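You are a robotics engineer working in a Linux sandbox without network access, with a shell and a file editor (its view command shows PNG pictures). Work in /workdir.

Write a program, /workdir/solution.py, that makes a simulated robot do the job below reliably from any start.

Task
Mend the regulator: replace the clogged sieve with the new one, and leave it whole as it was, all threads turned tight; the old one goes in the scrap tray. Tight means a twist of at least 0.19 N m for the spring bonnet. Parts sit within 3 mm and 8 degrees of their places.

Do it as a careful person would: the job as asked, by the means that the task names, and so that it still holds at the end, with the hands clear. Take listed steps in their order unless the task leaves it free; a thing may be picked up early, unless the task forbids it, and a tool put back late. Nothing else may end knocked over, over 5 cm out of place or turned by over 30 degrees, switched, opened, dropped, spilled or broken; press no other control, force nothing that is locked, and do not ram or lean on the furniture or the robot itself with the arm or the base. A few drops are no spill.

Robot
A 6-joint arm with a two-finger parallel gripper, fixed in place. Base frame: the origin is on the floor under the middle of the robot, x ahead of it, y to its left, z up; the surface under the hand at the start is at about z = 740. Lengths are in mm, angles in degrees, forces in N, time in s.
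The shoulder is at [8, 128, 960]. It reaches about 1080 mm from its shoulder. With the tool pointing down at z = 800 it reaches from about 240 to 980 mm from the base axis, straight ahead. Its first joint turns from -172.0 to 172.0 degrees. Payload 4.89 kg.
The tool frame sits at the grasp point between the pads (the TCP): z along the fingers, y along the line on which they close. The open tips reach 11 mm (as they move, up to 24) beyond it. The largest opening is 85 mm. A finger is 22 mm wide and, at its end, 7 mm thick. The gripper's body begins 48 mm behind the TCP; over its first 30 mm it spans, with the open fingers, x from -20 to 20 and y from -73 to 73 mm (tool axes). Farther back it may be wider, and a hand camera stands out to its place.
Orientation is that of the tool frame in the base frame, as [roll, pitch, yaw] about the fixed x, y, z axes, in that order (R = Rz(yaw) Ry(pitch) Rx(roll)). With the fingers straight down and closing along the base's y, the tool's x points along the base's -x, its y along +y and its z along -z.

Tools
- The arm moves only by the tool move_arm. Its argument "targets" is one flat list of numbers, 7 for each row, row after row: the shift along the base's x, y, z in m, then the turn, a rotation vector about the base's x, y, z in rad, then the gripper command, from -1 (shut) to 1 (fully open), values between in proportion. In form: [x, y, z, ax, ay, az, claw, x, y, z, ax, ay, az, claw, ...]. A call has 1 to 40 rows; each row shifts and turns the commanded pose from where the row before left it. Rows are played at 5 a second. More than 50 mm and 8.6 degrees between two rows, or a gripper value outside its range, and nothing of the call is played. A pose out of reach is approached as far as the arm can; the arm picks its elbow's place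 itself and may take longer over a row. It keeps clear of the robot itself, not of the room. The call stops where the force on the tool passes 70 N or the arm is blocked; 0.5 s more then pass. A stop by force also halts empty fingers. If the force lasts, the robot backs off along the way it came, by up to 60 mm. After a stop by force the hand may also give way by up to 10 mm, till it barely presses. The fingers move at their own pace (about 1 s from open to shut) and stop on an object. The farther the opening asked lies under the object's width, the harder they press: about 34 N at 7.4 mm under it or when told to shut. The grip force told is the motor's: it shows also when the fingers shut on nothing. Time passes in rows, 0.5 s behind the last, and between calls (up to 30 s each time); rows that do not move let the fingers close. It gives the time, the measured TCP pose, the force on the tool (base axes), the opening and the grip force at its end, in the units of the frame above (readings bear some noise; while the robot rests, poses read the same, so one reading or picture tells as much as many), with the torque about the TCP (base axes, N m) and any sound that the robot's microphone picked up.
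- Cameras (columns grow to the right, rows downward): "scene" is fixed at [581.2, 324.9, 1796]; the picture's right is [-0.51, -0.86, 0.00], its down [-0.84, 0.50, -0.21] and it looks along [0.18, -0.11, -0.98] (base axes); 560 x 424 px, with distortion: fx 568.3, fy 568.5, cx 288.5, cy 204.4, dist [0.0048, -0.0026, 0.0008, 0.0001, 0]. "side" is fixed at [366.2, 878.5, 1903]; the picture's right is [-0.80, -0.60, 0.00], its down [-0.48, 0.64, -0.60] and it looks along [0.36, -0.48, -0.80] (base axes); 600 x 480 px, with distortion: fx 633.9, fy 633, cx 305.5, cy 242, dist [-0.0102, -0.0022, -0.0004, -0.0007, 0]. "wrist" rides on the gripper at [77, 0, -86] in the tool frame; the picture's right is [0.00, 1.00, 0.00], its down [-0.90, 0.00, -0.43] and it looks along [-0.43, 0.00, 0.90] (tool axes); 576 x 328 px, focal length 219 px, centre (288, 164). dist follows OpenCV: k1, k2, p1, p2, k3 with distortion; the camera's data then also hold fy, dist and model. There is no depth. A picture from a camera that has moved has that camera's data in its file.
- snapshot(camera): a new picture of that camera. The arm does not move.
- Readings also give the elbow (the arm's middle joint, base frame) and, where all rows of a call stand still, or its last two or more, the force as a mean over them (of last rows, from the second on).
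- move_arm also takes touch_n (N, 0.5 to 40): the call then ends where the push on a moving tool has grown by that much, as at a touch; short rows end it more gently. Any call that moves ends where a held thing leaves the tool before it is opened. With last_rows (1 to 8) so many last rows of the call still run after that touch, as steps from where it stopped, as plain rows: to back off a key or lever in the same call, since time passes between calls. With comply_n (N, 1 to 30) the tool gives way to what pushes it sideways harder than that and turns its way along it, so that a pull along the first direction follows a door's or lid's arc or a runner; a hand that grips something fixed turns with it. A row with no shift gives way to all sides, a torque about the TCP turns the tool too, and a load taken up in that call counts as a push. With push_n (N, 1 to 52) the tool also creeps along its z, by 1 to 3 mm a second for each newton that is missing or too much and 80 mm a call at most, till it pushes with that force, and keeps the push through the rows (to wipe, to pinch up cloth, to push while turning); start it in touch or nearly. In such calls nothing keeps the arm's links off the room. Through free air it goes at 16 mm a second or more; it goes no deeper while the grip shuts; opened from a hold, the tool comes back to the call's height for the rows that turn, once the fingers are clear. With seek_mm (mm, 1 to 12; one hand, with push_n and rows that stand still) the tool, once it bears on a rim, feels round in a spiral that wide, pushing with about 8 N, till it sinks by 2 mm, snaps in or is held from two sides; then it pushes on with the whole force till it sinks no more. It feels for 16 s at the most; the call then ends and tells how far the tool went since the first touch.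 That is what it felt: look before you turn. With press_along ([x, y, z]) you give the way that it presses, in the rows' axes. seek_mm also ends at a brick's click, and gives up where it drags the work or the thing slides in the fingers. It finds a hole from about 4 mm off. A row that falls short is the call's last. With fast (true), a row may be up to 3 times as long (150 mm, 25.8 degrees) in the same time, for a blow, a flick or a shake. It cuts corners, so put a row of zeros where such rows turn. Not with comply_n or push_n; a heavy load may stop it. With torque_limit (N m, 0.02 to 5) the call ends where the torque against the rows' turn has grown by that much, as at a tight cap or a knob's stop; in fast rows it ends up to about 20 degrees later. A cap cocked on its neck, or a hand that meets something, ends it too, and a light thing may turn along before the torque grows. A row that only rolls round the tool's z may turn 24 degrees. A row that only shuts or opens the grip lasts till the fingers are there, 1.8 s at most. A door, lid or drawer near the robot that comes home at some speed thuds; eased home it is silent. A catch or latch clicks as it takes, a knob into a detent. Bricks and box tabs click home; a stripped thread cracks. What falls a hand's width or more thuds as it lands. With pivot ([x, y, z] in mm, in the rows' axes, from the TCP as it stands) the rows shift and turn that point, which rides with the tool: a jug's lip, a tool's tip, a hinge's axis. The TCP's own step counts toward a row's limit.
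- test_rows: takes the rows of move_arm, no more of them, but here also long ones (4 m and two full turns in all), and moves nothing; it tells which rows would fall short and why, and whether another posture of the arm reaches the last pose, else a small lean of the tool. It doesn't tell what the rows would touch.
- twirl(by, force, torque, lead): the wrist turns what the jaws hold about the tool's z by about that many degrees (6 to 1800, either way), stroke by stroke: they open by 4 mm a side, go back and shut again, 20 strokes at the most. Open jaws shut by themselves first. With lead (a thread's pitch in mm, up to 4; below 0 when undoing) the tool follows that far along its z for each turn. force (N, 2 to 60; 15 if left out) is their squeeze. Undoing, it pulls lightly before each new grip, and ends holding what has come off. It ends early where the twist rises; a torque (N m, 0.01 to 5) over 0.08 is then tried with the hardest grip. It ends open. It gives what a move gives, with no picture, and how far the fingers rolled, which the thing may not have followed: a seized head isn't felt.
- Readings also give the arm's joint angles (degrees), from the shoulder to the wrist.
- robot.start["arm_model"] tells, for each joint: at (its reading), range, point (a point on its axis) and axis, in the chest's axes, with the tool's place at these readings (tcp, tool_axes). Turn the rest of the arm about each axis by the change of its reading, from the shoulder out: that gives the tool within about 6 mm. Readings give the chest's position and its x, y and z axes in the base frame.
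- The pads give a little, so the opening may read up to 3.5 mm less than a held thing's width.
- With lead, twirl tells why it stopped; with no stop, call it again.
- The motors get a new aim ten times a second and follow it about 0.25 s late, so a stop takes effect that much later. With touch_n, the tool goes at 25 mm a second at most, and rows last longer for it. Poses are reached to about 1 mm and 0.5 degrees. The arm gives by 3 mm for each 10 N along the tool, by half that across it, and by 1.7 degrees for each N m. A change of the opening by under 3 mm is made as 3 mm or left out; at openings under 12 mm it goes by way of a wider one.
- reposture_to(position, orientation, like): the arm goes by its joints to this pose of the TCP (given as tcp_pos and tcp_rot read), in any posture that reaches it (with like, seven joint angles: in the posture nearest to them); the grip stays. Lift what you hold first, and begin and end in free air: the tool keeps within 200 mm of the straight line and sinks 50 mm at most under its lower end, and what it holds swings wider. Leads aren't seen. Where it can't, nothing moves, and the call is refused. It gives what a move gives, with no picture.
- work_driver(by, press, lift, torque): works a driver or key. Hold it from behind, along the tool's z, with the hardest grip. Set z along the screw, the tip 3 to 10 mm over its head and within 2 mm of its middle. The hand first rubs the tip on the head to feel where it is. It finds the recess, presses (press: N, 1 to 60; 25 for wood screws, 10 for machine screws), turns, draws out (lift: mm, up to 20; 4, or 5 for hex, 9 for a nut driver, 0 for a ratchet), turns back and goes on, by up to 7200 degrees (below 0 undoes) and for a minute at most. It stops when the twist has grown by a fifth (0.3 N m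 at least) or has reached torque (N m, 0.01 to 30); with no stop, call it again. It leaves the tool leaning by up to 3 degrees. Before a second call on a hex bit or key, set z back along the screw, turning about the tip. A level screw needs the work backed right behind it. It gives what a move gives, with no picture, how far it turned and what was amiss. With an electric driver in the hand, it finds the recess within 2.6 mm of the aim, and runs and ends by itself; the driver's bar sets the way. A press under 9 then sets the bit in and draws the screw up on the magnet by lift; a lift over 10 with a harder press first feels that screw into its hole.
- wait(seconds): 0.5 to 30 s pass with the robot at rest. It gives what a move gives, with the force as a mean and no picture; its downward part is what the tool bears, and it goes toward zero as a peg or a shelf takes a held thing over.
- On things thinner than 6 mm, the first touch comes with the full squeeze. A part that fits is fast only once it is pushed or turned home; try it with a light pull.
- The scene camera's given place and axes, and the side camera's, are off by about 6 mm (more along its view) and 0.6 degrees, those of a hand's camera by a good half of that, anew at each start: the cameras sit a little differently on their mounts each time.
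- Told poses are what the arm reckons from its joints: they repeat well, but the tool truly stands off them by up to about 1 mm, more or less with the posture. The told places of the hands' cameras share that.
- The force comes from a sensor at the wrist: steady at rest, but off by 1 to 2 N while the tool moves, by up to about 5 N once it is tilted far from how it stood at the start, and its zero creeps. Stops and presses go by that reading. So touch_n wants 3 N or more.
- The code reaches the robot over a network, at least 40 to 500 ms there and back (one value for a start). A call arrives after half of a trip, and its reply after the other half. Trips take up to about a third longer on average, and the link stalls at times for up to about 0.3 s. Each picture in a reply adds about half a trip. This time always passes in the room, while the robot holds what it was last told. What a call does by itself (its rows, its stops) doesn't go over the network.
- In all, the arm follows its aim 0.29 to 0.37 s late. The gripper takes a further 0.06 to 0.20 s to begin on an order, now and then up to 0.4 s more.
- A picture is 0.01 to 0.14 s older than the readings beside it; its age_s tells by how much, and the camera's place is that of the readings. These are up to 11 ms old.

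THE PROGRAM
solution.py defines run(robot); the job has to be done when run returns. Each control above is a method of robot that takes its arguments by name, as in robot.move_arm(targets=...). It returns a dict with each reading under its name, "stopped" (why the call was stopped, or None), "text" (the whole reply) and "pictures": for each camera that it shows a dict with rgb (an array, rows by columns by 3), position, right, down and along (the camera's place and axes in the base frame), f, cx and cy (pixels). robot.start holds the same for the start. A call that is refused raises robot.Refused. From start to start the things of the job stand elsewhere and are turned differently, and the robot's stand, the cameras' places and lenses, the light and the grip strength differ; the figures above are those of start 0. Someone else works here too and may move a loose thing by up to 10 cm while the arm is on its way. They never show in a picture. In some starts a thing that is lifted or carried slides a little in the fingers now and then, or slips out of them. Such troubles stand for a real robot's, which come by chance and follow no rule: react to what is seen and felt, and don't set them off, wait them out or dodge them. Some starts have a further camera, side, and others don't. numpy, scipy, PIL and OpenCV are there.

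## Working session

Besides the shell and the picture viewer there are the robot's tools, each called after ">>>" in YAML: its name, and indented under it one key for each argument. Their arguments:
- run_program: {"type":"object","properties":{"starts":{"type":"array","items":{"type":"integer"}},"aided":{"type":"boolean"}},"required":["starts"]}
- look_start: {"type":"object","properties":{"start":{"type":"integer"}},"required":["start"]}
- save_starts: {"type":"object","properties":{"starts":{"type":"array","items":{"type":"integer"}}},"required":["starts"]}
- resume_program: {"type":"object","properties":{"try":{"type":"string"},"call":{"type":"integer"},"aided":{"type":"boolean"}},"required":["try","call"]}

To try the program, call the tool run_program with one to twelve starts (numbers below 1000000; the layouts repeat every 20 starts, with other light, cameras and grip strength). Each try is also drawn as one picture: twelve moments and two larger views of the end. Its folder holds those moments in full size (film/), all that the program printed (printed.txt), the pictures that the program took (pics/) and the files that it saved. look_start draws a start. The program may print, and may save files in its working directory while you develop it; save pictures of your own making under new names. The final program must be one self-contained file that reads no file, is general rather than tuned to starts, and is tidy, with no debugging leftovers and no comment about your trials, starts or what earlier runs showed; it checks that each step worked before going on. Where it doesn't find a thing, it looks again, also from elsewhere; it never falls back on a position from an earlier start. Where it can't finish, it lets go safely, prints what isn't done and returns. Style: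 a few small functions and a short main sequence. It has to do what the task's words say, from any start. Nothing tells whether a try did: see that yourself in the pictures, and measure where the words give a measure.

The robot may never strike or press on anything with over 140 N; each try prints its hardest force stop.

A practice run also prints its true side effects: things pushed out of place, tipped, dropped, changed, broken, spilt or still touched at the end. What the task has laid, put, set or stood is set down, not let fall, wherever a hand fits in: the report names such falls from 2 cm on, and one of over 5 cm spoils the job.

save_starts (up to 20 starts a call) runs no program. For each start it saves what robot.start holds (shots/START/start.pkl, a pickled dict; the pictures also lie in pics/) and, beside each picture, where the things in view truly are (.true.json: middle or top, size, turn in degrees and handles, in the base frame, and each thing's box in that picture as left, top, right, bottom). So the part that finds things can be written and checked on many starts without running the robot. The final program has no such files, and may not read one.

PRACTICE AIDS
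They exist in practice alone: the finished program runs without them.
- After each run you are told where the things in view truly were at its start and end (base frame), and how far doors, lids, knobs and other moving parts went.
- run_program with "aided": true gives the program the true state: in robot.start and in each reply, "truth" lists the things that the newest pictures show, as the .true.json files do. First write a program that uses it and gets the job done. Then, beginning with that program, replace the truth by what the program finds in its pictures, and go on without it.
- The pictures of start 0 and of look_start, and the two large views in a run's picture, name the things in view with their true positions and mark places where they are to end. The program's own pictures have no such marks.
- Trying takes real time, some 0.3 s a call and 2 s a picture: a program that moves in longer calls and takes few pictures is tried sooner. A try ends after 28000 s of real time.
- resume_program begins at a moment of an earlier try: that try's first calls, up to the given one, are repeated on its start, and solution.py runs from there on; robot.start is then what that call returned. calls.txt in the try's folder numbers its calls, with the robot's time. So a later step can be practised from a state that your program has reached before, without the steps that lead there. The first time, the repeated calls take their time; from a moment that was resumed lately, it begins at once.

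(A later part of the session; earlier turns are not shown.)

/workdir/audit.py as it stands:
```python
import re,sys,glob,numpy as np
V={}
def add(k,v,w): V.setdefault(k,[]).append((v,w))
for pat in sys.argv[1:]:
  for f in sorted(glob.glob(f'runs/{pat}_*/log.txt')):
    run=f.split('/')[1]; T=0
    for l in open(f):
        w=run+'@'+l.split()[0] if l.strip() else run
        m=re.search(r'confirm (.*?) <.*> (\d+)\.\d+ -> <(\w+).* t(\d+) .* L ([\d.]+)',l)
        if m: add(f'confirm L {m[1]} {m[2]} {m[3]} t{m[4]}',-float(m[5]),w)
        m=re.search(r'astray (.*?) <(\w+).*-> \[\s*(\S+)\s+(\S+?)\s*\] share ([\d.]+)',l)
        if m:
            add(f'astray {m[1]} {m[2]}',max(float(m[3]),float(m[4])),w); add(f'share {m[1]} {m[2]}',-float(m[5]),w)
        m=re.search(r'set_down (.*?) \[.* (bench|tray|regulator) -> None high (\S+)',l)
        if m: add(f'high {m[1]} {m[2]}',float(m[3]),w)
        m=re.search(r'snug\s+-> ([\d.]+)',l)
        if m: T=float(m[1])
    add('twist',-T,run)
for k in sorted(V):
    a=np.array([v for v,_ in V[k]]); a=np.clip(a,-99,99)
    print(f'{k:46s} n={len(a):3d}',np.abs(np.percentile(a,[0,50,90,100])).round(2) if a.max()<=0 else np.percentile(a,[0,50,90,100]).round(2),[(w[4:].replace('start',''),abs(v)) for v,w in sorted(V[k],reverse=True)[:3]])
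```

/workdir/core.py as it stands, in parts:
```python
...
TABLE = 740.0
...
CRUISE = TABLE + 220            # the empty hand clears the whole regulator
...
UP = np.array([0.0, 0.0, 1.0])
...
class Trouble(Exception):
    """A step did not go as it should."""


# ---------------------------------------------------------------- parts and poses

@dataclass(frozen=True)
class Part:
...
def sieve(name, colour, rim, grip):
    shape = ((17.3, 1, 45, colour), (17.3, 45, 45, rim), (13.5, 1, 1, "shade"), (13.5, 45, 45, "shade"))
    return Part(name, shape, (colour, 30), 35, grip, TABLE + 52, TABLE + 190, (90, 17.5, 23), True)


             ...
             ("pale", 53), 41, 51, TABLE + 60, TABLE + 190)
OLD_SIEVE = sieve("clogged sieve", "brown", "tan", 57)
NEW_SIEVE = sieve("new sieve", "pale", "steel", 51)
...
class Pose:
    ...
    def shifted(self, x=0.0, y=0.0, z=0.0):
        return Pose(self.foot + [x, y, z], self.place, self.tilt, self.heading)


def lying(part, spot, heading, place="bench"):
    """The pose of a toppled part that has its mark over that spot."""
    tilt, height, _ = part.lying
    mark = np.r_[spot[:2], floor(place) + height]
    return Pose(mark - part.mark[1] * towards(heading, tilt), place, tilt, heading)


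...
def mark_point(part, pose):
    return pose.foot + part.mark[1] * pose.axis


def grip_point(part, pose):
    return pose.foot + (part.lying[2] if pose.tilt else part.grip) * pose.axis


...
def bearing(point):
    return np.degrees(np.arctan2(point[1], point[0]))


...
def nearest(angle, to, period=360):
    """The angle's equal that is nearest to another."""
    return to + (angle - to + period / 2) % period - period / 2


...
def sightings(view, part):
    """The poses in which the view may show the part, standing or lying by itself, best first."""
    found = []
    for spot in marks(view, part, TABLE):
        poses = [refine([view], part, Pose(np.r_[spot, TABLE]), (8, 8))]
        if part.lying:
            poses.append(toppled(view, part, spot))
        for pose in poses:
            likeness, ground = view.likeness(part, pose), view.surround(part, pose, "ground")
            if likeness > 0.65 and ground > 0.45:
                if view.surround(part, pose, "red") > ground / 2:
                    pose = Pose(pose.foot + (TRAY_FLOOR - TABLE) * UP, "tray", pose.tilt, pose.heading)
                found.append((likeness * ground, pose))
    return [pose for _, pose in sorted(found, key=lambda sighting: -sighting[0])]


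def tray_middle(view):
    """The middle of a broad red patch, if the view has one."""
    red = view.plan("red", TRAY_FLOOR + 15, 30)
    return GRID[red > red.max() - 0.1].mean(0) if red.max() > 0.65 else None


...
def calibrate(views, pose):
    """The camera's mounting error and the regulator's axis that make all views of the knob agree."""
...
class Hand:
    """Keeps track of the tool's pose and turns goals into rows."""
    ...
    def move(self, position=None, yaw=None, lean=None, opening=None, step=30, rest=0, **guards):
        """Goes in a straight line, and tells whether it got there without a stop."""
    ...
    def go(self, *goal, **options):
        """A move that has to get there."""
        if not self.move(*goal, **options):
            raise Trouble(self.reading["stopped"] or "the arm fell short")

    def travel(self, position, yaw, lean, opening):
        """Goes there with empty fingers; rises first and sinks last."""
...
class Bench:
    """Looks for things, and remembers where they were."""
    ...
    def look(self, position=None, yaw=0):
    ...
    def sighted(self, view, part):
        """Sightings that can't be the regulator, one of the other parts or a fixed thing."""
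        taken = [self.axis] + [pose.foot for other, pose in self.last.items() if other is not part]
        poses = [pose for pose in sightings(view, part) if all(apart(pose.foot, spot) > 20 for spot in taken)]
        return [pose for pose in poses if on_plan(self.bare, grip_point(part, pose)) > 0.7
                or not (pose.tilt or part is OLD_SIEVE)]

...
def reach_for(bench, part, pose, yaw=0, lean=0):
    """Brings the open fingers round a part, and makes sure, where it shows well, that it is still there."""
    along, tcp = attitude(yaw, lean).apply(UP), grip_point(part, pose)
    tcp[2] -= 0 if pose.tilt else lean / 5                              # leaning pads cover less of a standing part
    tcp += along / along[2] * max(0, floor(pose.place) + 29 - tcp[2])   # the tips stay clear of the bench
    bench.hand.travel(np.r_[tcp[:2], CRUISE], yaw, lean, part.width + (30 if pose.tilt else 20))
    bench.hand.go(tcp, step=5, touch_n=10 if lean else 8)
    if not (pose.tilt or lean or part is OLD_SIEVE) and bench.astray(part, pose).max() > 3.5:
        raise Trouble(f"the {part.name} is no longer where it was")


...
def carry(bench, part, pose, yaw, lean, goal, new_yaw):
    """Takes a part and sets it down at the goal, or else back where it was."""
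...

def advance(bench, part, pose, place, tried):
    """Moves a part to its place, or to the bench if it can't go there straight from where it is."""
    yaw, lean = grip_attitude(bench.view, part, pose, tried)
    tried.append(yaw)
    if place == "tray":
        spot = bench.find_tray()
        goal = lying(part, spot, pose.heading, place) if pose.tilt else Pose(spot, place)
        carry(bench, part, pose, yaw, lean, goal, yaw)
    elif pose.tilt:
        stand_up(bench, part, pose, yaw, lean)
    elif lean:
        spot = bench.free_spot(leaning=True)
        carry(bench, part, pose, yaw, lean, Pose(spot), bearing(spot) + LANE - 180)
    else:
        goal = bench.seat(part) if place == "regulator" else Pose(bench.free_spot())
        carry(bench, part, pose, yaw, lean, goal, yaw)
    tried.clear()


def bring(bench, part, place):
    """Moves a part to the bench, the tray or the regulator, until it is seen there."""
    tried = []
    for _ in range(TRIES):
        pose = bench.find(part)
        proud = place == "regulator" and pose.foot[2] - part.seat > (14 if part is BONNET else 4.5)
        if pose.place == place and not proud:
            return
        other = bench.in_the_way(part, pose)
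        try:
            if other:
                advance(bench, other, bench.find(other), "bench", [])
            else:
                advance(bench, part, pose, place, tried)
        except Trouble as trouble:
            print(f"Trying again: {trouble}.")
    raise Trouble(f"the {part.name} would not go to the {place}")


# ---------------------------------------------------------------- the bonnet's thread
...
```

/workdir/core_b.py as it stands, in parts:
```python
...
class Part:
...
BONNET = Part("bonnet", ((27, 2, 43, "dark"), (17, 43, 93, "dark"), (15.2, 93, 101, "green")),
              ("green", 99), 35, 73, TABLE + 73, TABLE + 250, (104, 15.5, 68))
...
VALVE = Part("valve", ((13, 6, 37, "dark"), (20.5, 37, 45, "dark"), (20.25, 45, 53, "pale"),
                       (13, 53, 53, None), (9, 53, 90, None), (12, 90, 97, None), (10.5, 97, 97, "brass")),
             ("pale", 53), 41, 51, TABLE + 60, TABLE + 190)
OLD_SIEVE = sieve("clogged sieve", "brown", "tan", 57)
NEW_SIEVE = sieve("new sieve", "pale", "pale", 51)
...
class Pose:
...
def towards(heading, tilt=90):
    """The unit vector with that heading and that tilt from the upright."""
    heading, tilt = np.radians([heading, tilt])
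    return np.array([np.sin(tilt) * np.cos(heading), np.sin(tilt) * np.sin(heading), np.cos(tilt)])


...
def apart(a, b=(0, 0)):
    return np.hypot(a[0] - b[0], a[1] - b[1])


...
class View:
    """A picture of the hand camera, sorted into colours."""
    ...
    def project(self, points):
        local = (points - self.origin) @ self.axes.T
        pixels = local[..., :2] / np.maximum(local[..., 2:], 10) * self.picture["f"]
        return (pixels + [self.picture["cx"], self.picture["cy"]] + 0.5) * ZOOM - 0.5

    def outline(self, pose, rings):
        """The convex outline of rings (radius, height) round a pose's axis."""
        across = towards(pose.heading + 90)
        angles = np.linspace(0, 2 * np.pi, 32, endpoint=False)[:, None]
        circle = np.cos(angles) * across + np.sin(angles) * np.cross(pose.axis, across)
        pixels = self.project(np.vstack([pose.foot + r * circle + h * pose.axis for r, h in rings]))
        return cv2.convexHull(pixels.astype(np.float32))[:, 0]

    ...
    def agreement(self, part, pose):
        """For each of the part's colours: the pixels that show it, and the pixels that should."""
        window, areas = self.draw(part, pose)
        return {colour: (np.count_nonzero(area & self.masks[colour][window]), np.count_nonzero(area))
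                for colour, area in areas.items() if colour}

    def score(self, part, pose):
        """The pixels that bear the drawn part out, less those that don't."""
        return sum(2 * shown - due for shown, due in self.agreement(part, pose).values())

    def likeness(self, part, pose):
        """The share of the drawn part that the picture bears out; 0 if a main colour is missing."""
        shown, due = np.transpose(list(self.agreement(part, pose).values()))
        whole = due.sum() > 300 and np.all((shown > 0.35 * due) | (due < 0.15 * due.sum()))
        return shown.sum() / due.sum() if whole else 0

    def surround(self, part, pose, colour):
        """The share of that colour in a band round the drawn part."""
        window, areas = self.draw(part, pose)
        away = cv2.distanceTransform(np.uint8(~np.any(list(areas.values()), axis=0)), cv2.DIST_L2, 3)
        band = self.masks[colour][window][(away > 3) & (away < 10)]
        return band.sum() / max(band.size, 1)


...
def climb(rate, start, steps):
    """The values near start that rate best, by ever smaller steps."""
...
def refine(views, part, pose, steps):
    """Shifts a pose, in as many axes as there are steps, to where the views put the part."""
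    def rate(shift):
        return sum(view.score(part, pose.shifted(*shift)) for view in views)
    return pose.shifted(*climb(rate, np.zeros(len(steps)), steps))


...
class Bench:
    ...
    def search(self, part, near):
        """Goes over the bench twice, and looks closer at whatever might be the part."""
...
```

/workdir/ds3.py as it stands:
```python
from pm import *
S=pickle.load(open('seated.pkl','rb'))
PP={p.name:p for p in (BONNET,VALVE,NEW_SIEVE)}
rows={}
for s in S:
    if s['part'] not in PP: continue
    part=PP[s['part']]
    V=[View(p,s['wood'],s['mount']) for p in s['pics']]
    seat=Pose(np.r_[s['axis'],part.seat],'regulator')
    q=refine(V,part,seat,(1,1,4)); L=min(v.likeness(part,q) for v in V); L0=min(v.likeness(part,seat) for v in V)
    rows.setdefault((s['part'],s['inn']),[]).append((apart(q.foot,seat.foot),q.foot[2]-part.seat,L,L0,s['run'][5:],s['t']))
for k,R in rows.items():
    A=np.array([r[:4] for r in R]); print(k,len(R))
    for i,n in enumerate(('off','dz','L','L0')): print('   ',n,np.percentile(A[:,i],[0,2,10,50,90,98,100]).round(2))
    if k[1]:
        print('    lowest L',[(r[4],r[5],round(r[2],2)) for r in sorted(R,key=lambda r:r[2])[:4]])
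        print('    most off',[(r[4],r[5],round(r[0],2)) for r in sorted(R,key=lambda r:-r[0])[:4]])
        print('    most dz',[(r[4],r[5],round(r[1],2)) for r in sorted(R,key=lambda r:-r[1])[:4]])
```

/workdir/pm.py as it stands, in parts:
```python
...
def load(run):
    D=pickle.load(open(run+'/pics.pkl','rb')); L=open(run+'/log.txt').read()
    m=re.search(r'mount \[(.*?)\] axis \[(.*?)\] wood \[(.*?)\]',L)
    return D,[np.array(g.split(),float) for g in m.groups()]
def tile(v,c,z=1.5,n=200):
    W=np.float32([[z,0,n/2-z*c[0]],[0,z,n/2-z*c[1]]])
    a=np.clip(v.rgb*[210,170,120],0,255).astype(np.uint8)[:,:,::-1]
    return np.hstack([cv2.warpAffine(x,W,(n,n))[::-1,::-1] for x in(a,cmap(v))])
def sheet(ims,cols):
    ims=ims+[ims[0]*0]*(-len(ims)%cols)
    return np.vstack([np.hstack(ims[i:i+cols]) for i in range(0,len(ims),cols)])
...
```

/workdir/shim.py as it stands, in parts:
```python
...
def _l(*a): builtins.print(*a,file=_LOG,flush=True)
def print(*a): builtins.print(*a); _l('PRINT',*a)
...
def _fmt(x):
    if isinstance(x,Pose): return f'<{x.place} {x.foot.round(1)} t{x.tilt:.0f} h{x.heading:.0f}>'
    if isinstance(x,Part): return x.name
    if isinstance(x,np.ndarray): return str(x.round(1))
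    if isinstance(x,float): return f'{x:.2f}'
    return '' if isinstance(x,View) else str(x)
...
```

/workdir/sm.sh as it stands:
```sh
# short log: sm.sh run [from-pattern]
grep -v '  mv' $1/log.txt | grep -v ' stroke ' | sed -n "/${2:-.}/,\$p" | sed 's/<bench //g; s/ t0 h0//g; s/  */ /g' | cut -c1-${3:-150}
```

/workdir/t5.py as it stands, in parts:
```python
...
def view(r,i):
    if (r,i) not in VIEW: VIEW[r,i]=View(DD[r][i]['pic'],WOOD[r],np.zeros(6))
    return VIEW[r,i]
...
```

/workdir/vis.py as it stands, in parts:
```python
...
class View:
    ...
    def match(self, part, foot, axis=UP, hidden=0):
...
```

```bash
cd /workdir && python3 ds3.py | grep -A4 "('new sieve'" | cut -c1-110; cat > ev3.py <<'EOF'
from pm import *
import glob
PP={p.name:p for p in (BONNET,VALVE,NEW_SIEVE,OLD_SIEVE)}; R={}
for run in sorted(r for p in ('026*','031*','033*','036*') for r in glob.glob('runs/'+p)):
    L=[m for m in (re.search(r'astray (.*?) <(\w+) \[(.*?)\] t0 .*-> \[(.*?)\] share (\S+) pic (\d+)',l) for l in open(run+'/log.txt')) if m and m[1] in('new sieve','valve')]
    if not L: continue
    D,(mount,axis,wood)=load(run)
    for m in L:
        part=PP[m[1]]; pic=D[int(m[6])]['pic']; v=View(pic,wood,mount); q=Pose(np.array(m[3].split(),float),m[2]); s=refine([v],part,q,(2,2))
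        A=v.agreement(part,s); lean=pic['along'][2]>-.88
        R.setdefault((m[1],m[2],'lean' if lean else 'down','gone' if float(m[5])==0 else ''),[]).append([apart(s.foot,q.foot)]+[A.get(k,(0,0))[0]/max(A.get(k,(0,0))[1],1) for k in('pale','steel')]+[sum(a for a,b in A.values())/sum(b for a,b in A.values())])
for k,A in R.items():
    A=np.array(A); print(k,len(A),'off',np.percentile(A[:,0],[50,90,100]).round(1),*[f'{n} {np.percentile(A[:,i],[0,5,50]).round(2)}' for i,n in ((1,'pale'),(2,'steel'),(3,'all'))])
EOF
python3 ev3.py
```

```text
('new sieve', True) 67
    off [0.16 0.22 0.31 0.65 1.04 1.21 1.53]
    dz [1.25 1.25 1.75 2.   2.5  2.58 2.75]
    L [0.86 0.86 0.9  0.92 0.94 0.95 0.95]
    L0 [0.85 0.86 0.9  0.91 0.93 0.94 0.95]
--
('new sieve', False) 19
    off [1.03 1.07 1.34 3.69 8.82 9.09 9.14]
    dz [-16.5  -15.96 -14.6   -7.    -2.4   -1.36  -1.  ]
    L [0. 0. 0. 0. 0. 0. 0.]
    L0 [0. 0. 0. 0. 0. 0. 0.]
('valve', 'regulator', 'down', '') 78 off [0.6 1.2 1.9] pale [0.91 0.97 0.99] steel [0. 0. 0.] all [0.64 0.67 0.86]
('valve', 'bench', 'down', '') 77 off [0.7 1.4 1.9] pale [0.93 0.95 0.99] steel [0. 0. 0.] all [0.64 0.69 0.87]
('new sieve', 'bench', 'lean', '') 37 off [ 4.7 27.9 35.3] pale [0.08 0.09 0.2 ] steel [0.27 0.34 0.42] all [0.17 0.21 0.26]
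('new sieve', 'bench', 'down', '') 38 off [0.8 1.3 1.6] pale [0.7  0.77 0.96] steel [0.18 0.37 0.61] all [0.74 0.77 0.89]
('new sieve', 'regulator', 'down', '') 38 off [0.8 1.6 1.9] pale [0.84 0.91 0.98] steel [0.33 0.39 0.58] all [0.77 0.79 0.87]
('new sieve', 'bench', 'down', 'gone') 2 off [35.9 36.6 36.8] pale [0. 0. 0.] steel [0. 0. 0.] all [0. 0. 0.]
```

```bash
cd /workdir && sed -i 's/if likeness > 0.65 and ground > 0.45:/if likeness > 0.6 and ground > 0.45:/' core.py && cat > b4.py <<'EOF'
from pm import *
D,(mount,axis,wood)=load('runs/036_start401')
V=[View(d['pic'],wood,np.zeros(6)) for d in D[2:10]]
print([x.round(2) for x in calibrate(V,Pose(np.array([731,436.5,813])))])
EOF
python3 b4.py; cat > pinch.py <<'EOF'


def run(robot):
    hand=Hand(robot); xy=[533.3,550.6]
    def tell(tag):
        hand.travel(np.r_[xy[0]+20,xy[1],900],0,0,60)
        r=robot.snapshot(camera='wrist')
        print(tag,[(t['name'][-5:],t['centre'],t['tilt']) for t in r['truth'] if t['name'] in('spring plate','valve cartridge','valve spring')])
    tell('start')
    for yaw in YAWS:
        hand.travel(np.r_[xy,900],yaw,0,50)
        hand.move(np.r_[xy,TABLE+105],step=5,touch_n=8)
        hand.move(opening=SHUT,rest=2); print(hand.reading['gripper_width'],hand.reading['grip_force'],hand.reading['contact_force'])
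        hand.move(opening=50,rest=2)
        hand.move(np.r_[xy,900],step=10)
        tell(yaw)
YAWS=(46,-44,46); SHUT=25
EOF
cat core.py pinch.py > solution.py
```

```text
[array([-0.4 ,  0.22,  2.2 , -0.1 , -0.53,  0.09]), array([730.54, 439.15])]
```

>>> resume_program:
  try: "runs/036_start315"
  call: 214
  aided: true

```text
start 315: the program ran to its end; ended at 543 s after 24 calls; force stops 0; side effects: none; picture: runs/042_start315/film.png
truly, at the start (base frame, mm): new sieve middle [789.0, 584.0, 762.0], turned -143.0 degrees; spring bonnet middle [680.0, 440.0, 865.0], turned -90.0 degrees; scrap top [650.0, 160.0, 744.0], turned -90.0 degrees; scrap tray middle [650.0, 160.0, 755.0], turned -90.0 degrees
truly, at the end (base frame, mm): new sieve middle [680.0, 440.0, 814.0], turned 135.0 degrees; valve cartridge middle [533.0, 552.0, 770.0], turned -92.0 degrees; slip ring middle [533.0, 551.0, 789.0], turned -96.0 degrees; valve spring middle [533.0, 552.0, 808.0], turned -91.0 degrees; spring plate middle [533.0, 554.0, 835.0], turned -82.0 degrees; spring bonnet middle [537.0, 439.0, 792.0], turned -90.0 degrees; clogged sieve middle [650.0, 160.0, 766.0], turned -90.0 degrees; scrap top [650.0, 160.0, 744.0], turned -90.0 degrees; scrap tray middle [650.0, 160.0, 755.0], turned -90.0 degrees
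start [('ridge', [533.0, 552.0, 770.0], 0), ('pring', [533.0, 552.0, 808.0], 0), ('plate', [533.0, 554.0, 835.0], 48)]
25.2 0.1 [0.2, 0.3, 1.0]
46 [('ridge', [533.0, 552.0, 770.0], 0), ('pring', [533.0, 552.0, 808.0], 0), ('plate', [533.0, 554.0, 835.0], 48)]
25.2 0.0 [0.1, 0.2, 0.6]
-44 [('ridge', [533.0, 552.0, 770.0], 0), ('pring', [533.0, 552.0, 808.0], 0), ('plate', [533.0, 554.0, 835.0], 48)]
25.2 0.1 [0.6, 0.5, 0.4]
46 [('ridge', [533.0, 552.0, 770.0], 0), ('pring', [533.0, 552.0, 808.0], 0), ('plate', [533.0, 554.0, 835.0], 48)]
```

```bash
cd /workdir && sed -i 's/SHUT=25/SHUT=18/' pinch.py && cat core.py pinch.py > solution.py
```

```text
(no output)
```

>>> resume_program:
  try: "runs/036_start315"
  call: 214
  aided: true

```text
start 315: the program ran to its end; ended at 544 s after 24 calls; force stops 0; side effects: none; picture: runs/043_start315/film.png
truly, at the start (base frame, mm): new sieve middle [789.0, 584.0, 762.0], turned -143.0 degrees; spring bonnet middle [680.0, 440.0, 865.0], turned -90.0 degrees; scrap top [650.0, 160.0, 744.0], turned -90.0 degrees; scrap tray middle [650.0, 160.0, 755.0], turned -90.0 degrees
truly, at the end (base frame, mm): new sieve middle [680.0, 440.0, 814.0], turned 135.0 degrees; valve cartridge middle [533.0, 552.0, 770.0], turned -92.0 degrees; slip ring middle [533.0, 551.0, 789.0], turned -96.0 degrees; valve spring middle [533.0, 552.0, 808.0], turned -91.0 degrees; spring plate middle [533.0, 553.0, 835.0], turned -83.0 degrees; spring bonnet middle [537.0, 439.0, 792.0], turned -90.0 degrees; clogged sieve middle [650.0, 160.0, 766.0], turned -90.0 degrees; scrap top [650.0, 160.0, 744.0], turned -90.0 degrees; scrap tray middle [650.0, 160.0, 755.0], turned -90.0 degrees
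start [('ridge', [533.0, 552.0, 770.0], 0), ('pring', [533.0, 552.0, 808.0], 0), ('plate', [533.0, 554.0, 835.0], 48)]
22.5 21.0 [0.3, 0.0, 0.9]
46 [('ridge', [533.0, 552.0, 770.0], 0), ('pring', [533.0, 552.0, 808.0], 0), ('plate', [533.0, 554.0, 835.0], 49)]
23.9 29.3 [0.2, 0.5, 0.8]
-44 [('ridge', [533.0, 552.0, 770.0], 0), ('pring', [533.0, 552.0, 808.0], 0), ('plate', [533.0, 554.0, 835.0], 49)]
22.5 21.4 [0.0, 0.4, 0.4]
46 [('ridge', [533.0, 552.0, 770.0], 0), ('pring', [533.0, 552.0, 808.0], 0), ('plate', [533.0, 553.0, 835.0], 48)]
```

```bash
cd /workdir && cat > pinch.py <<'EOF'


def run(robot):
    import pickle
    hand=Hand(robot); xy=[533.3,550.6]; out=[]
    for dz,yaw in ((145,0),(145,90),(145,-90),(145,45),(120,0),(120,90),(120,-90),(120,45)):
        hand.travel(np.r_[xy,TABLE+dz],yaw,0,85); r=robot.snapshot(camera='wrist'); out.append(r['pictures']['wrist'])
    print([t for t in r['truth'] if t['name'] in('spring plate','valve spring')])
    pickle.dump(out,open('plate.pkl','wb'))
EOF
cat core.py pinch.py > solution.py
```

```text
(no output)
```

>>> resume_program:
  try: "runs/036_start315"
  call: 214
  aided: true

```text
start 315: the program ran to its end; ended at 534 s after 18 calls; force stops 0; side effects: none; picture: runs/044_start315/film.png
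truly, at the start (base frame, mm): new sieve middle [789.0, 584.0, 762.0], turned -143.0 degrees; spring bonnet middle [680.0, 440.0, 865.0], turned -90.0 degrees; scrap top [650.0, 160.0, 744.0], turned -90.0 degrees; scrap tray middle [650.0, 160.0, 755.0], turned -90.0 degrees
truly, at the end (base frame, mm): new sieve middle [680.0, 440.0, 814.0], turned 135.0 degrees; valve cartridge middle [533.0, 552.0, 770.0], turned -92.0 degrees; slip ring middle [533.0, 551.0, 789.0], turned -96.0 degrees; valve spring middle [533.0, 552.0, 808.0], turned -91.0 degrees; spring plate middle [533.0, 554.0, 835.0], turned -82.0 degrees; spring bonnet middle [537.0, 439.0, 792.0], turned -90.0 degrees; clogged sieve middle [650.0, 160.0, 766.0], turned -90.0 degrees; scrap top [650.0, 160.0, 744.0], turned -90.0 degrees; scrap tray middle [650.0, 160.0, 755.0], turned -90.0 degrees
[{'name': 'valve spring', 'centre': [533.0, 552.0, 808.0], 'size': [19.0, 19.0, 40.0], 'yaw': -91.0, 'tilt': 0, 'foot_top_z': [788.0, 828.0]}, {'name': 'spring plate', 'centre': [533.0, 554.0, 835.0], 'size': [24.0, 24.0, 17.0], 'yaw': -82.0, 'tilt': 48, 'foot_top_z': [820.0, 851.0]}]
```

```bash
cd /workdir && cat > pl.py <<'EOF'
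from pm import *
D,(mount,axis,wood)=load('runs/036_start315')
P=pickle.load(open('runs/044_start315/plate.pkl','rb')); V=[View(p,wood,mount) for p in P]
PLATE=Part("spring plate",((6,0,7,"brass"),(12,7,17,"brass")),("brass",12),24,14,0,0)
def plate(values):
    x,y,z,t,h=values; return Pose(np.array([x,y,z])-12*towards(h,t),'bench',t,h)
for idx in ((0,1,2),(4,5,6),(4,5),(0,1,2,3,4,5,6,7)):
    W=[V[i] for i in idx]
    rate=lambda val:sum(v.score(PLATE,plate(val)) for v in W)
    fits=[climb(rate,[533.3,550.6,836,40,h],(2,2,2,10,20)) for h in range(0,360,90)]
    best=max(fits,key=rate); print(idx,best.round(1),[rate(f) for f in fits])
ims=[]
for v in V[:3]+V[4:7]:
    c=v.project(best[:3]); z=1.2; t=np.ascontiguousarray(tile(v,c,z))
    for rings in (((12,7),(12,17)),((6,0),(6,7))):
        pts=199-((v.outline(plate(best),rings)-c)*z+100); cv2.polylines(t,[np.int32(pts)],True,(0,255,0),1)
    ims.append(t)
cv2.imwrite('m.png',sheet(ims,3))
EOF
python3 pl.py
```

```text
(0, 1, 2) [534.  550.4 837.8  62.5 -75. ] [np.int64(7500), np.int64(6000), np.int64(6009), np.int64(7498)]
(4, 5, 6) [534.4 549.7 838.   58.1 -65. ] [np.int64(11149), np.int64(8832), np.int64(8940), np.int64(11149)]
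(4, 5) [534.1 552.5 835.9  41.2 278.8] [np.int64(7532), np.int64(7555), np.int64(7472), np.int64(7788)]
(0, 1, 2, 3, 4, 5, 6, 7) [534.2 550.2 838.   62.5 -65. ] [np.int64(25144), np.int64(21430), np.int64(20864), np.int64(25144)]
```

View /workdir/m.png

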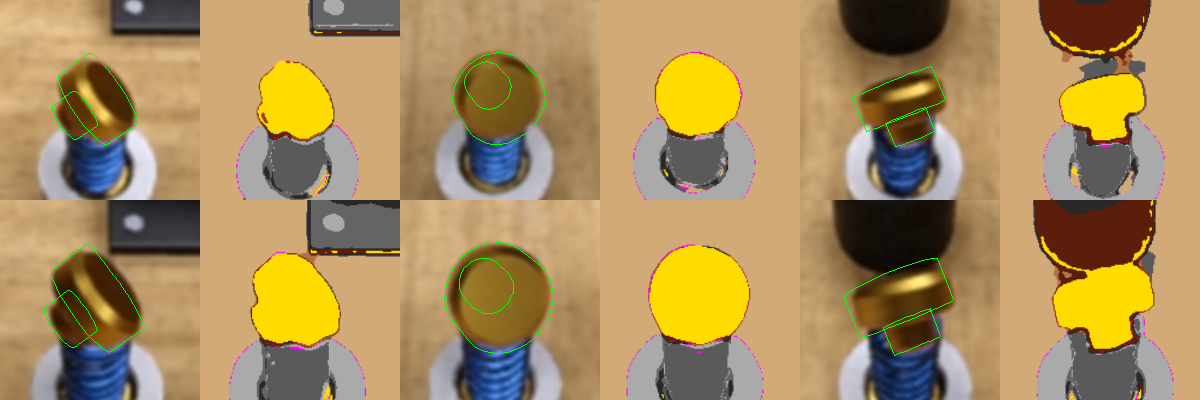

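```bash
cd /workdir && sed -i 's/((6,0,7,"brass"),(12,7,17,"brass"))/((5.8,0,9,"brass"),(11.6,9,16.6,"brass"))/' pl.py && python3 pl.py && cp core.py core_v6.py && python3 - <<'EOF'
s=open('core.py').read()
def rep(a,b):
    global s
    assert s.count(a)==1,a
    s=s.replace(a,b)
rep('''OLD_SIEVE = sieve(''','''PLATE = Part("spring plate", ((5.8, 0, 9, "brass"), (11.6, 9, 16.6, "brass")),
             ("brass", 13), 24, 15, VALVE.seat + 79.5, TABLE + 190, (0, 0, 15))
OLD_SIEVE = sieve(''')
rep('''def advance(bench''','''def level_plate(bench, valve):
    """Puts the spring plate straight if a fall has left it cocked on the spring."""
    home = valve.shifted(z=PLATE.seat - VALVE.seat)
    views = [bench.look(home.foot + 45 * UP, yaw) for yaw in (90, 0, -90)]

    def cocked(values):
        return Pose(mark_point(PLATE, home) + values[2:] - PLATE.mark[1] * towards(*values[:2]), "bench", *values[1::-1])

    def rate(values):
        return sum(view.score(PLATE, cocked(values)) for view in views)
    pose = cocked(max((climb(rate, [heading, 30, 0, 0, 3], (20, 10, 2, 2, 2)) for heading in range(0, 360, 90)), key=rate))
    print('plate', pose.foot.round(1), pose.tilt, pose.heading)
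    if abs(pose.tilt) > 12:
        yaw = nearest(pose.heading + 180, bearing(valve.foot))
        carry(bench, PLATE, pose, yaw, pose.tilt, Pose(home.foot), yaw)


def advance(bench''')
open('core_p.py','w').write(s)
EOF
cat > pinch.py <<'EOF'


def _run(robot):
    b=Bench(robot); b.mount=np.array(MOUNT); b.wood=np.array(WOODC); b.axis=np.array([680,439.1])
    def tell(tag):
        b.look(np.r_[553,550,900],0)
        print(tag,[(t['name'][-5:],t['centre'],t['tilt']) for t in robot.truth if t['name'] in('spring plate','valve cartridge','valve spring')])
    for i in range(3):
        try: level_plate(b,Pose(np.array([533.3,550.6,740])))
        except Trouble as e: print(e)
        tell(i)
EOF
python3 - <<'EOF'
from pm import *
D,(mount,axis,wood)=load('runs/036_start315')
open('pinch.py','a').write(f'MOUNT={mount.tolist()}; WOODC={wood.tolist()}\n')
EOF
cat core_p.py shim.py pinch.py > solution.py
```

```text
(0, 1, 2) [533.6 551.  838.5  51.2 -68.8] [np.int64(8103), np.int64(6845), np.int64(6910), np.int64(8103)]
(4, 5, 6) [533.6 550.4 838.5  47.5 -67.5] [np.int64(11855), np.int64(11855), np.int64(10055), np.int64(11855)]
(4, 5) [533.9 550.8 838.1  50.6 -70. ] [np.int64(8658), np.int64(8223), np.int64(8069), np.int64(8443)]
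(0, 1, 2, 3, 4, 5, 6, 7) [533.6 550.8 838.4  50.  -67.5] [np.int64(27063), np.int64(27063), np.int64(23912), np.int64(27063)]
```

>>> resume_program:
  try: "runs/036_start315"
  call: 214
  aided: true

```text
start 315: the program ran to its end; ended at 655 s after 63 calls; force stops 0; side effects: none; picture: runs/045_start315/film.png
truly, at the start (base frame, mm): new sieve middle [789.0, 584.0, 762.0], turned -143.0 degrees; spring bonnet middle [680.0, 440.0, 865.0], turned -90.0 degrees; scrap top [650.0, 160.0, 744.0], turned -90.0 degrees; scrap tray middle [650.0, 160.0, 755.0], turned -90.0 degrees
truly, at the end (base frame, mm): new sieve middle [680.0, 440.0, 814.0], turned 135.0 degrees; valve cartridge middle [533.0, 552.0, 770.0], turned -92.0 degrees; slip ring middle [533.0, 551.0, 789.0], turned -96.0 degrees; valve spring middle [534.0, 552.0, 808.0], turned -92.0 degrees; spring plate middle [534.0, 552.0, 828.0], turned -82.0 degrees; spring bonnet middle [537.0, 439.0, 792.0], turned -90.0 degrees; clogged sieve middle [650.0, 160.0, 766.0], turned -90.0 degrees; scrap top [650.0, 160.0, 744.0], turned -90.0 degrees; scrap tray middle [650.0, 160.0, 755.0], turned -90.0 degrees
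plate [530.5 559.4 830.8] 48.75 -70.0
0 [('ridge', [533.0, 552.0, 770.0], 0), ('pring', [534.0, 551.0, 808.0], 0), ('plate', [534.0, 551.0, 828.0], 0)]
plate [533.  547.2 821.1] 12.5 72.5
1 [('ridge', [533.0, 552.0, 770.0], 0), ('pring', [534.0, 552.0, 808.0], 0), ('plate', [535.0, 552.0, 828.0], 0)]
plate [534.1 548.7 820.8] 12.5 81.875
2 [('ridge', [533.0, 552.0, 770.0], 0), ('pring', [534.0, 552.0, 808.0], 0), ('plate', [534.0, 552.0, 828.0], 0)]
```

```bash
cd /workdir && cp core_v6.py core.py && python3 - <<'EOF'
s=open('core.py').read()
def rep(a,b):
    global s
    assert s.count(a)==1,a
    s=s.replace(a,b)
rep('''    """A step did not go as it should."""
''','''    """A step did not go as it should."""


class Blocked(Trouble):
    """The open hand met something on its way down to a part."""
''')
rep('''OLD_SIEVE = sieve(''','''PLATE = Part("spring plate", ((5.8, 0, 9, "brass"), (11.6, 9, 16.6, "brass")),
             ("brass", 13), 24, 15, VALVE.seat + 79.5, TABLE + 190)
OLD_SIEVE = sieve(''')
rep("(part.lying[2] if pose.tilt else part.grip)","(part.lying[2] if pose.tilt and part.lying else part.grip)")
rep("in self.last.items() if other is not part]","in self.last.items() if other not in (part, PLATE)]")
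rep('''    bench.hand.go(tcp, step=5, touch_n=10 if lean else 8)
''','''    if not bench.hand.move(tcp, step=5, touch_n=10 if lean else 8):
        raise Blocked(f"the hand does not get down to the {part.name}")
''')
rep('''def tray_middle(view):''','''def cocked(views, part, home):
    """The tilted pose, near the upright one, that best explains the views."""
    def posed(heading, tilt, *shift):
        return Pose(mark_point(part, home) + shift - part.mark[1] * towards(heading, tilt), "bench", tilt, heading)

    def rate(values):
        return sum(view.score(part, posed(*values)) for view in views)
    fits = [climb(rate, [heading, 40, 0, 0, 4], (20, 10, 2, 2, 2)) for heading in range(0, 360, 60)]
    return posed(*max(fits, key=rate))


def tray_middle(view):''')
rep('''def advance(bench''','''def level_plate(bench, valve):
    """Puts the spring plate straight, if a fall has left it cocked on the spring."""
    home = Pose(valve.foot + (PLATE.seat - VALVE.seat) * UP)
    pose = cocked([bench.look(home.foot + 45 * UP, yaw) for yaw in (60, 0, -60)], PLATE, home)
    if pose.tilt > 25:
        yaw = nearest(pose.heading + 180, bearing(home.foot))
        carry(bench, PLATE, pose, yaw, pose.tilt, home, yaw)


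def advance(bench''')
rep('''            print(f"Trying again: {trouble}.")
''','''            print(f"Trying again: {trouble}.")
            if isinstance(trouble, Blocked) and part is VALVE:
                level_plate(bench, pose)
''')
open('core.py','w').write(s)
EOF
cat > dropv.py <<'EOF'


# ======== practice harness: lets the valve fall a few times
_rng=[None]; _count={}; _lower=set_down
def _tell(r,tag): _l('STATE',tag,[(t['name'][-5:],t['centre'],t['tilt']) for t in r.truth if t['name'] in('spring plate','valve cartridge','valve spring','slip ring')])
def _droplower(self,part,tcp,yaw,lean,place):
    if _rng[0] is None: _rng[0]=np.random.default_rng(int(abs(self.position[0]*1e4)))
    g=_rng[0]; h=self
    if part is VALVE and _count.get(place,0)<2:
        _count[place]=_count.get(place,0)+1; up=g.uniform(40,75) if place=='bench' else g.uniform(60,130)
        h.go(h.position+up*UP,step=15); h.move(opening=61,rest=2)
        h.move(np.r_[h.position[:2],CRUISE]); h.robot.snapshot(camera='wrist'); _tell(h.robot,f'to {place} {up:.0f}'); raise Trouble('drop')
    return _lower(self,part,tcp,yaw,lean,place)
set_down=_droplower
_lp=level_plate; _ck=cocked
def cocked(*a):
    p=_ck(*a); _l('COCKED',_fmt(p)); return p
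def level_plate(bench,valve):
    _lp(bench,valve); bench.look(); _tell(bench.robot,'levelled')
_pr=print
def print(*a):
    if 'drop' not in a[0] and 'Trying' not in a[0]: _pr(*a)
    else: _l('PRINT',*a)
EOF
cat core.py shim.py dropv.py > solution.py; awk 'length>120' core.py | wc -l
```

```text
0
```

>>> run_program:
  starts: [401,513,205,582,506,242,245,531]
  aided: true

```text
start 401: the program ran to its end; ended at 600 s after 281 calls; force stops 0; side effects: none; picture: runs/046_start401/film.png
truly, at the start (base frame, mm): new sieve middle [737.0, 724.0, 762.0], turned -175.0 degrees; spring bonnet middle [730.0, 440.0, 865.0], turned -90.0 degrees; scrap top [700.0, 160.0, 744.0], turned -90.0 degrees; scrap tray middle [700.0, 160.0, 755.0], turned -90.0 degrees
truly, at the end (base frame, mm): 
Could not lift out the valve: the valve is not to be seen.
Could not lift out the valve: the valve is not to be seen.
Not done: lift out the valve, scrap the clogged sieve, put in the new sieve, put back the valve, screw the bonnet on tight, see that the clogged sieve is still in the tray.

start 513: the program ran to its end; ended at 695 s after 325 calls; force stops 0; side effects: none; picture: runs/046_start513/film.png
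truly, at the start (base frame, mm): new sieve middle [660.0, 617.0, 762.0], turned 104.0 degrees; spring bonnet middle [730.0, 440.0, 865.0], turned -90.0 degrees; scrap top [700.0, 160.0, 744.0], turned -90.0 degrees
truly, at the end (base frame, mm): 
Could not put back the valve: the valve is not to be seen.
Could not put back the valve: the valve is not to be seen.
Not done: put back the valve, screw the bonnet on tight, see that the clogged sieve is still in the tray.

start 205: the program ran to its end; ended at 623 s after 310 calls; force stops 0; side effects: none; picture: runs/046_start205/film.png
truly, at the start (base frame, mm): new sieve middle [712.0, 624.0, 762.0], turned 141.0 degrees; spring bonnet middle [730.0, 390.0, 865.0], turned -90.0 degrees; scrap top [700.0, 110.0, 744.0], turned -90.0 degrees; scrap tray middle [700.0, 110.0, 755.0], turned -90.0 degrees
truly, at the end (base frame, mm): new sieve middle [730.0, 390.0, 814.0], turned 24.0 degrees; spring bonnet middle [730.0, 390.0, 865.0], turned -88.0 degrees; clogged sieve middle [702.0, 110.0, 766.0], turned -90.0 degrees; scrap top [700.0, 110.0, 744.0], turned -90.0 degrees; scrap tray middle [700.0, 110.0, 755.0], turned -90.0 degrees; regulator leaflet middle [971.0, 370.0, 873.0], turned -73.0 degrees; yellow parts bin middle [1020.0, -90.0, 770.0], turned -90.0 degrees
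The regulator is mended.

start 582: the program ran to its end; ended at 614 s after 292 calls; force stops 0; side effects: none; picture: runs/046_start582/film.png
truly, at the start (base frame, mm): new sieve middle [634.0, 567.0, 762.0], turned -115.0 degrees; spring bonnet middle [680.0, 390.0, 865.0], turned -90.0 degrees; scrap top [650.0, 110.0, 744.0], turned -90.0 degrees
truly, at the end (base frame, mm): new sieve middle [681.0, 390.0, 814.0], turned -112.0 degrees; spring bonnet middle [680.0, 390.0, 865.0], turned -100.0 degrees; clogged sieve middle [650.0, 112.0, 766.0], turned -90.0 degrees; scrap top [650.0, 110.0, 744.0], turned -90.0 degrees; scrap tray middle [650.0, 110.0, 755.0], turned -90.0 degrees; yellow parts bin middle [970.0, -90.0, 770.0], turned -90.0 degrees
The regulator is mended.

start 506: the program ran to its end; ended at 641 s after 314 calls; force stops 0; side effects: none; picture: runs/046_start506/film.png
truly, at the start (base frame, mm): new sieve middle [483.0, 246.0, 762.0], turned -130.0 degrees; spring bonnet middle [680.0, 290.0, 865.0], turned -90.0 degrees; scrap top [650.0, 10.0, 744.0], turned -90.0 degrees
truly, at the end (base frame, mm): new sieve middle [680.0, 290.0, 814.0], turned -132.0 degrees; spring bonnet middle [680.0, 290.0, 865.0], turned -89.0 degrees; clogged sieve middle [650.0, 11.0, 766.0], turned -92.0 degrees; scrap top [650.0, 10.0, 744.0], turned -90.0 degrees; scrap tray middle [650.0, 10.0, 755.0], turned -90.0 degrees; yellow parts bin middle [970.0, -190.0, 770.0], turned -90.0 degrees; regulator leaflet middle [909.0, 362.0, 873.0], turned -82.0 degrees
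The regulator is mended.

start 242: the program ran to its end; ended at 630 s after 302 calls; force stops 0; side effects: none; picture: runs/046_start242/film.png
truly, at the start (base frame, mm): new sieve middle [634.0, 567.0, 762.0], turned -115.0 degrees; spring bonnet middle [680.0, 390.0, 865.0], turned -90.0 degrees; scrap top [650.0, 110.0, 744.0], turned -90.0 degrees
truly, at the end (base frame, mm): new sieve middle [680.0, 390.0, 814.0], turned -112.0 degrees; spring bonnet middle [680.0, 390.0, 865.0], turned -90.0 degrees; clogged sieve middle [649.0, 109.0, 766.0], turned -90.0 degrees; scrap top [650.0, 110.0, 744.0], turned -90.0 degrees; scrap tray middle [650.0, 110.0, 755.0], turned -90.0 degrees; yellow parts bin middle [970.0, -90.0, 770.0], turned -90.0 degrees
The regulator is mended.

start 245: the program ran to its end; ended at 715 s after 312 calls; force stops 0; side effects: none; picture: runs/046_start245/film.png
truly, at the start (base frame, mm): new sieve middle [712.0, 624.0, 762.0], turned 141.0 degrees; spring bonnet middle [730.0, 390.0, 865.0], turned -90.0 degrees; scrap top [700.0, 110.0, 744.0], turned -90.0 degrees
truly, at the end (base frame, mm): new sieve middle [730.0, 389.0, 814.0], turned 23.0 degrees; spring bonnet middle [730.0, 390.0, 865.0], turned -87.0 degrees; clogged sieve middle [701.0, 111.0, 766.0], turned -90.0 degrees; scrap top [700.0, 110.0, 744.0], turned -90.0 degrees; scrap tray middle [700.0, 110.0, 755.0], turned -90.0 degrees; regulator leaflet middle [971.0, 370.0, 873.0], turned -73.0 degrees; yellow parts bin middle [1020.0, -90.0, 770.0], turned -90.0 degrees
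The regulator is mended.

start 531: the program ran to its end; ended at 691 s after 346 calls; force stops 0; side effects: none; picture: runs/046_start531/film.png
truly, at the start (base frame, mm): new sieve middle [516.0, 395.0, 762.0], turned 5.0 degrees; spring bonnet middle [680.0, 390.0, 865.0], turned -90.0 degrees; scrap top [650.0, 110.0, 744.0], turned -90.0 degrees; scrap tray middle [650.0, 110.0, 755.0], turned -90.0 degrees
truly, at the end (base frame, mm): new sieve middle [680.0, 390.0, 814.0], turned 5.0 degrees; spring bonnet middle [680.0, 390.0, 865.0], turned -88.0 degrees; clogged sieve middle [650.0, 110.0, 766.0], turned -90.0 degrees; scrap top [650.0, 110.0, 744.0], turned -90.0 degrees; scrap tray middle [650.0, 110.0, 755.0], turned -90.0 degrees; yellow parts bin middle [970.0, -90.0, 770.0], turned -90.0 degrees
The regulator is mended.
```

```bash
cd /workdir && for r in runs/046_*; do echo $r $(grep "STATE" $r/log.txt | sed "s/STATE//; s/\[\([0-9.]*\), \([0-9.]*\), \([0-9.]*\)\]/\3/g; s/[(),']//g; s/\.0//g; s/ridge/c/; s/pring/s/; s/plate/p/" | tr '\n' '|'); grep COCKED $r/log.txt; done | cut -c1-330; ./sm.sh runs/046_start401 "set_down valve" 150 | head -7; grep -A3 "confirm valve.*None" runs/046_start513/log.txt | grep -v " mv " | head -3 | cut -c1-150; grep -B7 " snug " runs/046_start582/log.txt | cut -c1-190; python3 audit.py 046 | grep -v "^high\|^share" | cut -c1-170
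```

```text
runs/046_start205 to bench 53 [c 830 0 ring 849 0 s 868 0 p 888 0]| to bench 56 [c 830 0 ring 849 0 s 868 0 p 888 0]| to regulator 99 [c 770 0 ring 789 0 s 808 0 p 828 0]|
runs/046_start242 to bench 62 [c 830 0 ring 849 0 s 868 0 p 888 0]| to bench 72 [c 830 0 ring 849 0 s 868 0 p 888 0]| to regulator 109 [c 770 0 ring 789 0 s 808 0 p 828 0]| to regulator 75 [c 770 0 ring 789 0 s 808 0 p 828 0]|
runs/046_start245 to bench 59 [c 830 0 ring 849 0 s 868 0 p 888 0]| to bench 41 [c 830 0 ring 849 0 s 868 0 p 888 0]| to regulator 64 [c 770 0 ring 789 0 s 808 0 p 828 0]| to regulator 67 [c 770 0 ring 789 0 s 810 13 p 829 13]|
runs/046_start401 to bench 56 [c 830 0 ring 849 0 s 868 0 p 888 0]| to bench 74 [c 830 0 ring 849 0 s 868 0 p 888 0]|
runs/046_start506 to bench 46 [c 830 0 ring 849 0 s 868 0 p 888 0]| to bench 50 [c 830 0 ring 849 0 s 868 0 p 888 0]| to regulator 74 [c 770 0 ring 789 0 s 808 0 p 828 0]|
runs/046_start513 to bench 49 [c 830 0 ring 849 0 s 868 0 p 888 0]| to bench 70 [c 830 0 ring 849 0 s 868 0 p 888 0]| to regulator 66 [c 770 0 ring 791 6 s 808 0 p 828 0]| to regulator 68 [c 759 79 ring 754 146 s 749 90]|
runs/046_start531 to bench 46 [c 830 0 ring 849 0 s 868 0 p 888 0]| to bench 50 [c 830 0 ring 849 0 s 868 0 p 888 0]| to regulator 74 [c 770 0 ring 789 0 s 808 0 p 828 0]| to regulator 64 [c 770 0 ring 789 0 s 808 0 p 828 0]|
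runs/046_start582 to bench 72 [c 830 0 ring 849 0 s 868 0 p 888 0]| to bench 64 [c 830 0 ring 849 0 s 868 0 p 888 0]| to regulator 71 [c 770 0 ring 789 0 s 808 0 p 828 0]| to regulator 92 [c 770 0 ring 789 0 s 808 0 p 828 0]|
 291.7 #143 set_down valve [586.2 324. 791.4] 0 0.00 bench -> None high 2.6 off [1.2 0.1]
 293.5 #145 astray valve [586. 324. 740.]> -> [0.1 0.9] share 0.95 pic 33
 300.1 #148 confirm valve [586. 324. 740.]> 960.00 -> None 
 308.2 #153 seated valve -> None 
 323.8 #162 confirm valve [585.8 321.8 740. ]> 1100.00 -> None 
 331.9 #166 confirm valve [585.8 323. 740. ]> 1100.00 -> None 
 339.9 #170 confirm valve [586.5 323.8 740. ]> 1100.00 -> None 
 503.6 #230 confirm valve <bench [584.5 324.  740. ] t0 h0> 960.00 -> None 
--
 531.5 #246 confirm valve <bench [645.  324.2 740. ] t0 h0> 1100.00 -> None 
      mv 585.1 ok [678.2, 390.6, 886.3] d [-1.8  1.2 -0.3] y90 l0.0 w 55.2 g 0.1 F [-0.2, -0.2, -0.7] T 0.0 j7 -68.5  
      mv 587.6 ok [679.8, 390.8, 886.8] d [1.6 0.2 0.5] y90 l0.0 w 34.7 g 27.3 F [2.3, 0.0, -0.4] T 0.0 j7 -68.3  
      mv 590.5 ok [680.0, 389.3, 885.7] d [ 0.2 -1.5 -0.1] y-90 l0.0 w 34.7 g 27.5 F [4.8, -2.3, -0.7] T 0.22 j7 111.0 {'torque_limit': 0.3} 
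 590.5 #281 stroke -1 -> True 
      mv 592.3 ok [680.0, 389.3, 885.7] d [0. 0. 0.] y-94 l0.0 w 34.7 g 27.1 F [4.6, -2.4, -0.9] T 0.27 j7 114.4  
      mv 594.2 ok [680.0, 389.3, 885.7] d [0. 0. 0.] y-97 l0.0 w 34.7 g 26.9 F [1.0, -2.1, -1.0] T 0.3 j7 117.8  
      mv 596.0 ok [679.9, 389.3, 885.7] d [-0.1  0.   0. ] y-100 l0.0 w 34.7 g 27.0 F [1.2, -2.5, -0.8] T 0.35 j7 121.4  
 596.0 #284 snug -> 0.35 
astray bonnet bench                            n= 16 [0.4  0.95 1.85 2.2 ] [('245@182.4', 2.2), ('531@196.6', 2.0), ('513@178.7', 1.7)]
astray bonnet regulator                        n= 20 [0.2 0.9 4.1 4.9] [('506@546.1', 4.9), ('531@597.6', 4.1), ('245@610.0', 4.1)]
astray clogged sieve tray                      n=  7 [0.9  1.1  1.64 2.  ] [('513@351.3', 2.0), ('531@353.2', 1.4), ('582@337.5', 1.3)]
astray new sieve bench                         n= 13 [ 0.7  1.4 99.  99. ] [('531@373.2', inf), ('245@419.8', inf), ('245@415.2', inf)]
astray new sieve regulator                     n=  7 [0.7  1.1  1.56 2.1 ] [('582@377.5', 2.1), ('242@398.1', 1.2), ('506@397.5', 1.1)]
astray valve bench                             n= 29 [0.2  0.9  1.68 3.2 ] [('245@538.8', 3.2), ('513@491.9', 2.9), ('582@448.3', 2.0)]
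astray valve regulator                         n= 30 [0.2  0.4  1.23 1.7 ] [('582@466.5', 1.7), ('242@489.4', 1.7), ('205@489.7', 1.5)]
confirm L bonnet 960 bench t0                  n= 15 [0.96 0.94 0.87 0.76] [('401@182.2', 0.76), ('513@185.6', 0.85), ('205@162.7', 0.9)]
confirm L clogged sieve 960 tray t0            n= 13 [1.   1.   0.98 0.95] [('245@365.9', 0.95), ('245@714.0', 0.98), ('506@640.6', 0.99)]
confirm L new sieve 1100 bench t0              n=  9 [0.98 0.95 0.88 0.85] [('401@45.7', 0.85), ('245@49.3', 0.89), ('205@39.1', 0.89)]
confirm L new sieve 960 bench t0               n= 20 [0.97 0.94 0.91 0.85] [('401@50.3', 0.85), ('245@54.1', 0.91), ('245@431.9', 0.91)]
confirm L valve 960 bench t0                   n= 28 [0.99 0.96 0.92 0.67] [('245@527.1', 0.67), ('513@481.1', 0.89), ('245@479.2', 0.91)]
twist                                          n=  8 [0.68 0.34 0.   0.  ] [('513', 0), ('401', 0), ('531', 0.33)]
```

```bash
cd /workdir && cat > b5.py <<'EOF'
from pm import *
ims=[]
for run,t,xy,part in (('046_start401',300.1,(586,324),VALVE),('046_start401',323.8,(586,324),VALVE),('046_start401',182.2,None,BONNET),('046_start513',481.1,None,VALVE),('046_start245',527.1,None,VALVE),('046_start205',None,None,VALVE)):
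    D,(mount,axis,wood)=load('runs/'+run)
    if xy is None:
        m=[m for m in (re.match(r'\s*([\d.]+) #\d+ confirm '+part.name+r' .*-> <bench \[(.*?)\]',l) for l in open(f'runs/{run}/log.txt')) if m and (t is None or float(m[1])==t)][0]; t=float(m[1]); xy=np.array(m[2].split(),float)[:2]
    i=min(range(len(D)),key=lambda i:abs(D[i]['t']-t)); v=View(D[i]['pic'],wood,mount); q=refine([v],part,Pose(np.r_[xy,740.]),(2,2))
    c=v.project(q.foot+95*UP); px=np.int32((c+.5)/2)
    print(run,round(v.likeness(part,q),2),round(v.surround(part,q,'ground'),2),{k:(int(a),int(b)) for k,(a,b) in v.agreement(part,q).items()},wood,D[i]['pic']['rgb'][px[1],px[0]])
    tl=tile(v,v.project(q.foot+70*UP),1.6); raw=cv2.resize(D[i]['pic']['rgb'][:,:,::-1],None,fx=2,fy=2); cc=v.project(q.foot+70*UP)
    tl[:,:200]=cv2.warpAffine(raw,np.float32([[1.6,0,100-1.6*cc[0]],[0,1.6,100-1.6*cc[1]]]),(200,200))[::-1,::-1]; ims.append(tl)
cv2.imwrite('m.png',sheet(ims,3))
EOF
python3 b5.py
```

```text
046_start401 0 0.91 {'dark': (0, 38), 'pale': (1977, 1977), 'brass': (213, 1799)} [250. 189. 123.] [253 254 161]
046_start401 0 0.94 {'dark': (0, 17), 'pale': (1038, 1038), 'brass': (29, 704)} [250. 189. 123.] [254 255 206]
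046_start401 0.76 0.96 {'dark': (1930, 3748), 'green': (3940, 3954)} [250. 189. 123.] [111 170 113]
046_start513 0.89 0.77 {'dark': (0, 35), 'pale': (1943, 1980), 'brass': (1416, 1747)} [203. 172. 124.] [251 233 130]
046_start245 0.68 0.64 {'dark': (2, 57), 'pale': (779, 1930), 'brass': (1774, 1795)} [208. 165. 111.] [189 148  57]
046_start205 0.96 0.9 {'dark': (0, 51), 'pale': (2002, 2016), 'brass': (1761, 1868)} [241. 194. 136.] [254 212 102]
```

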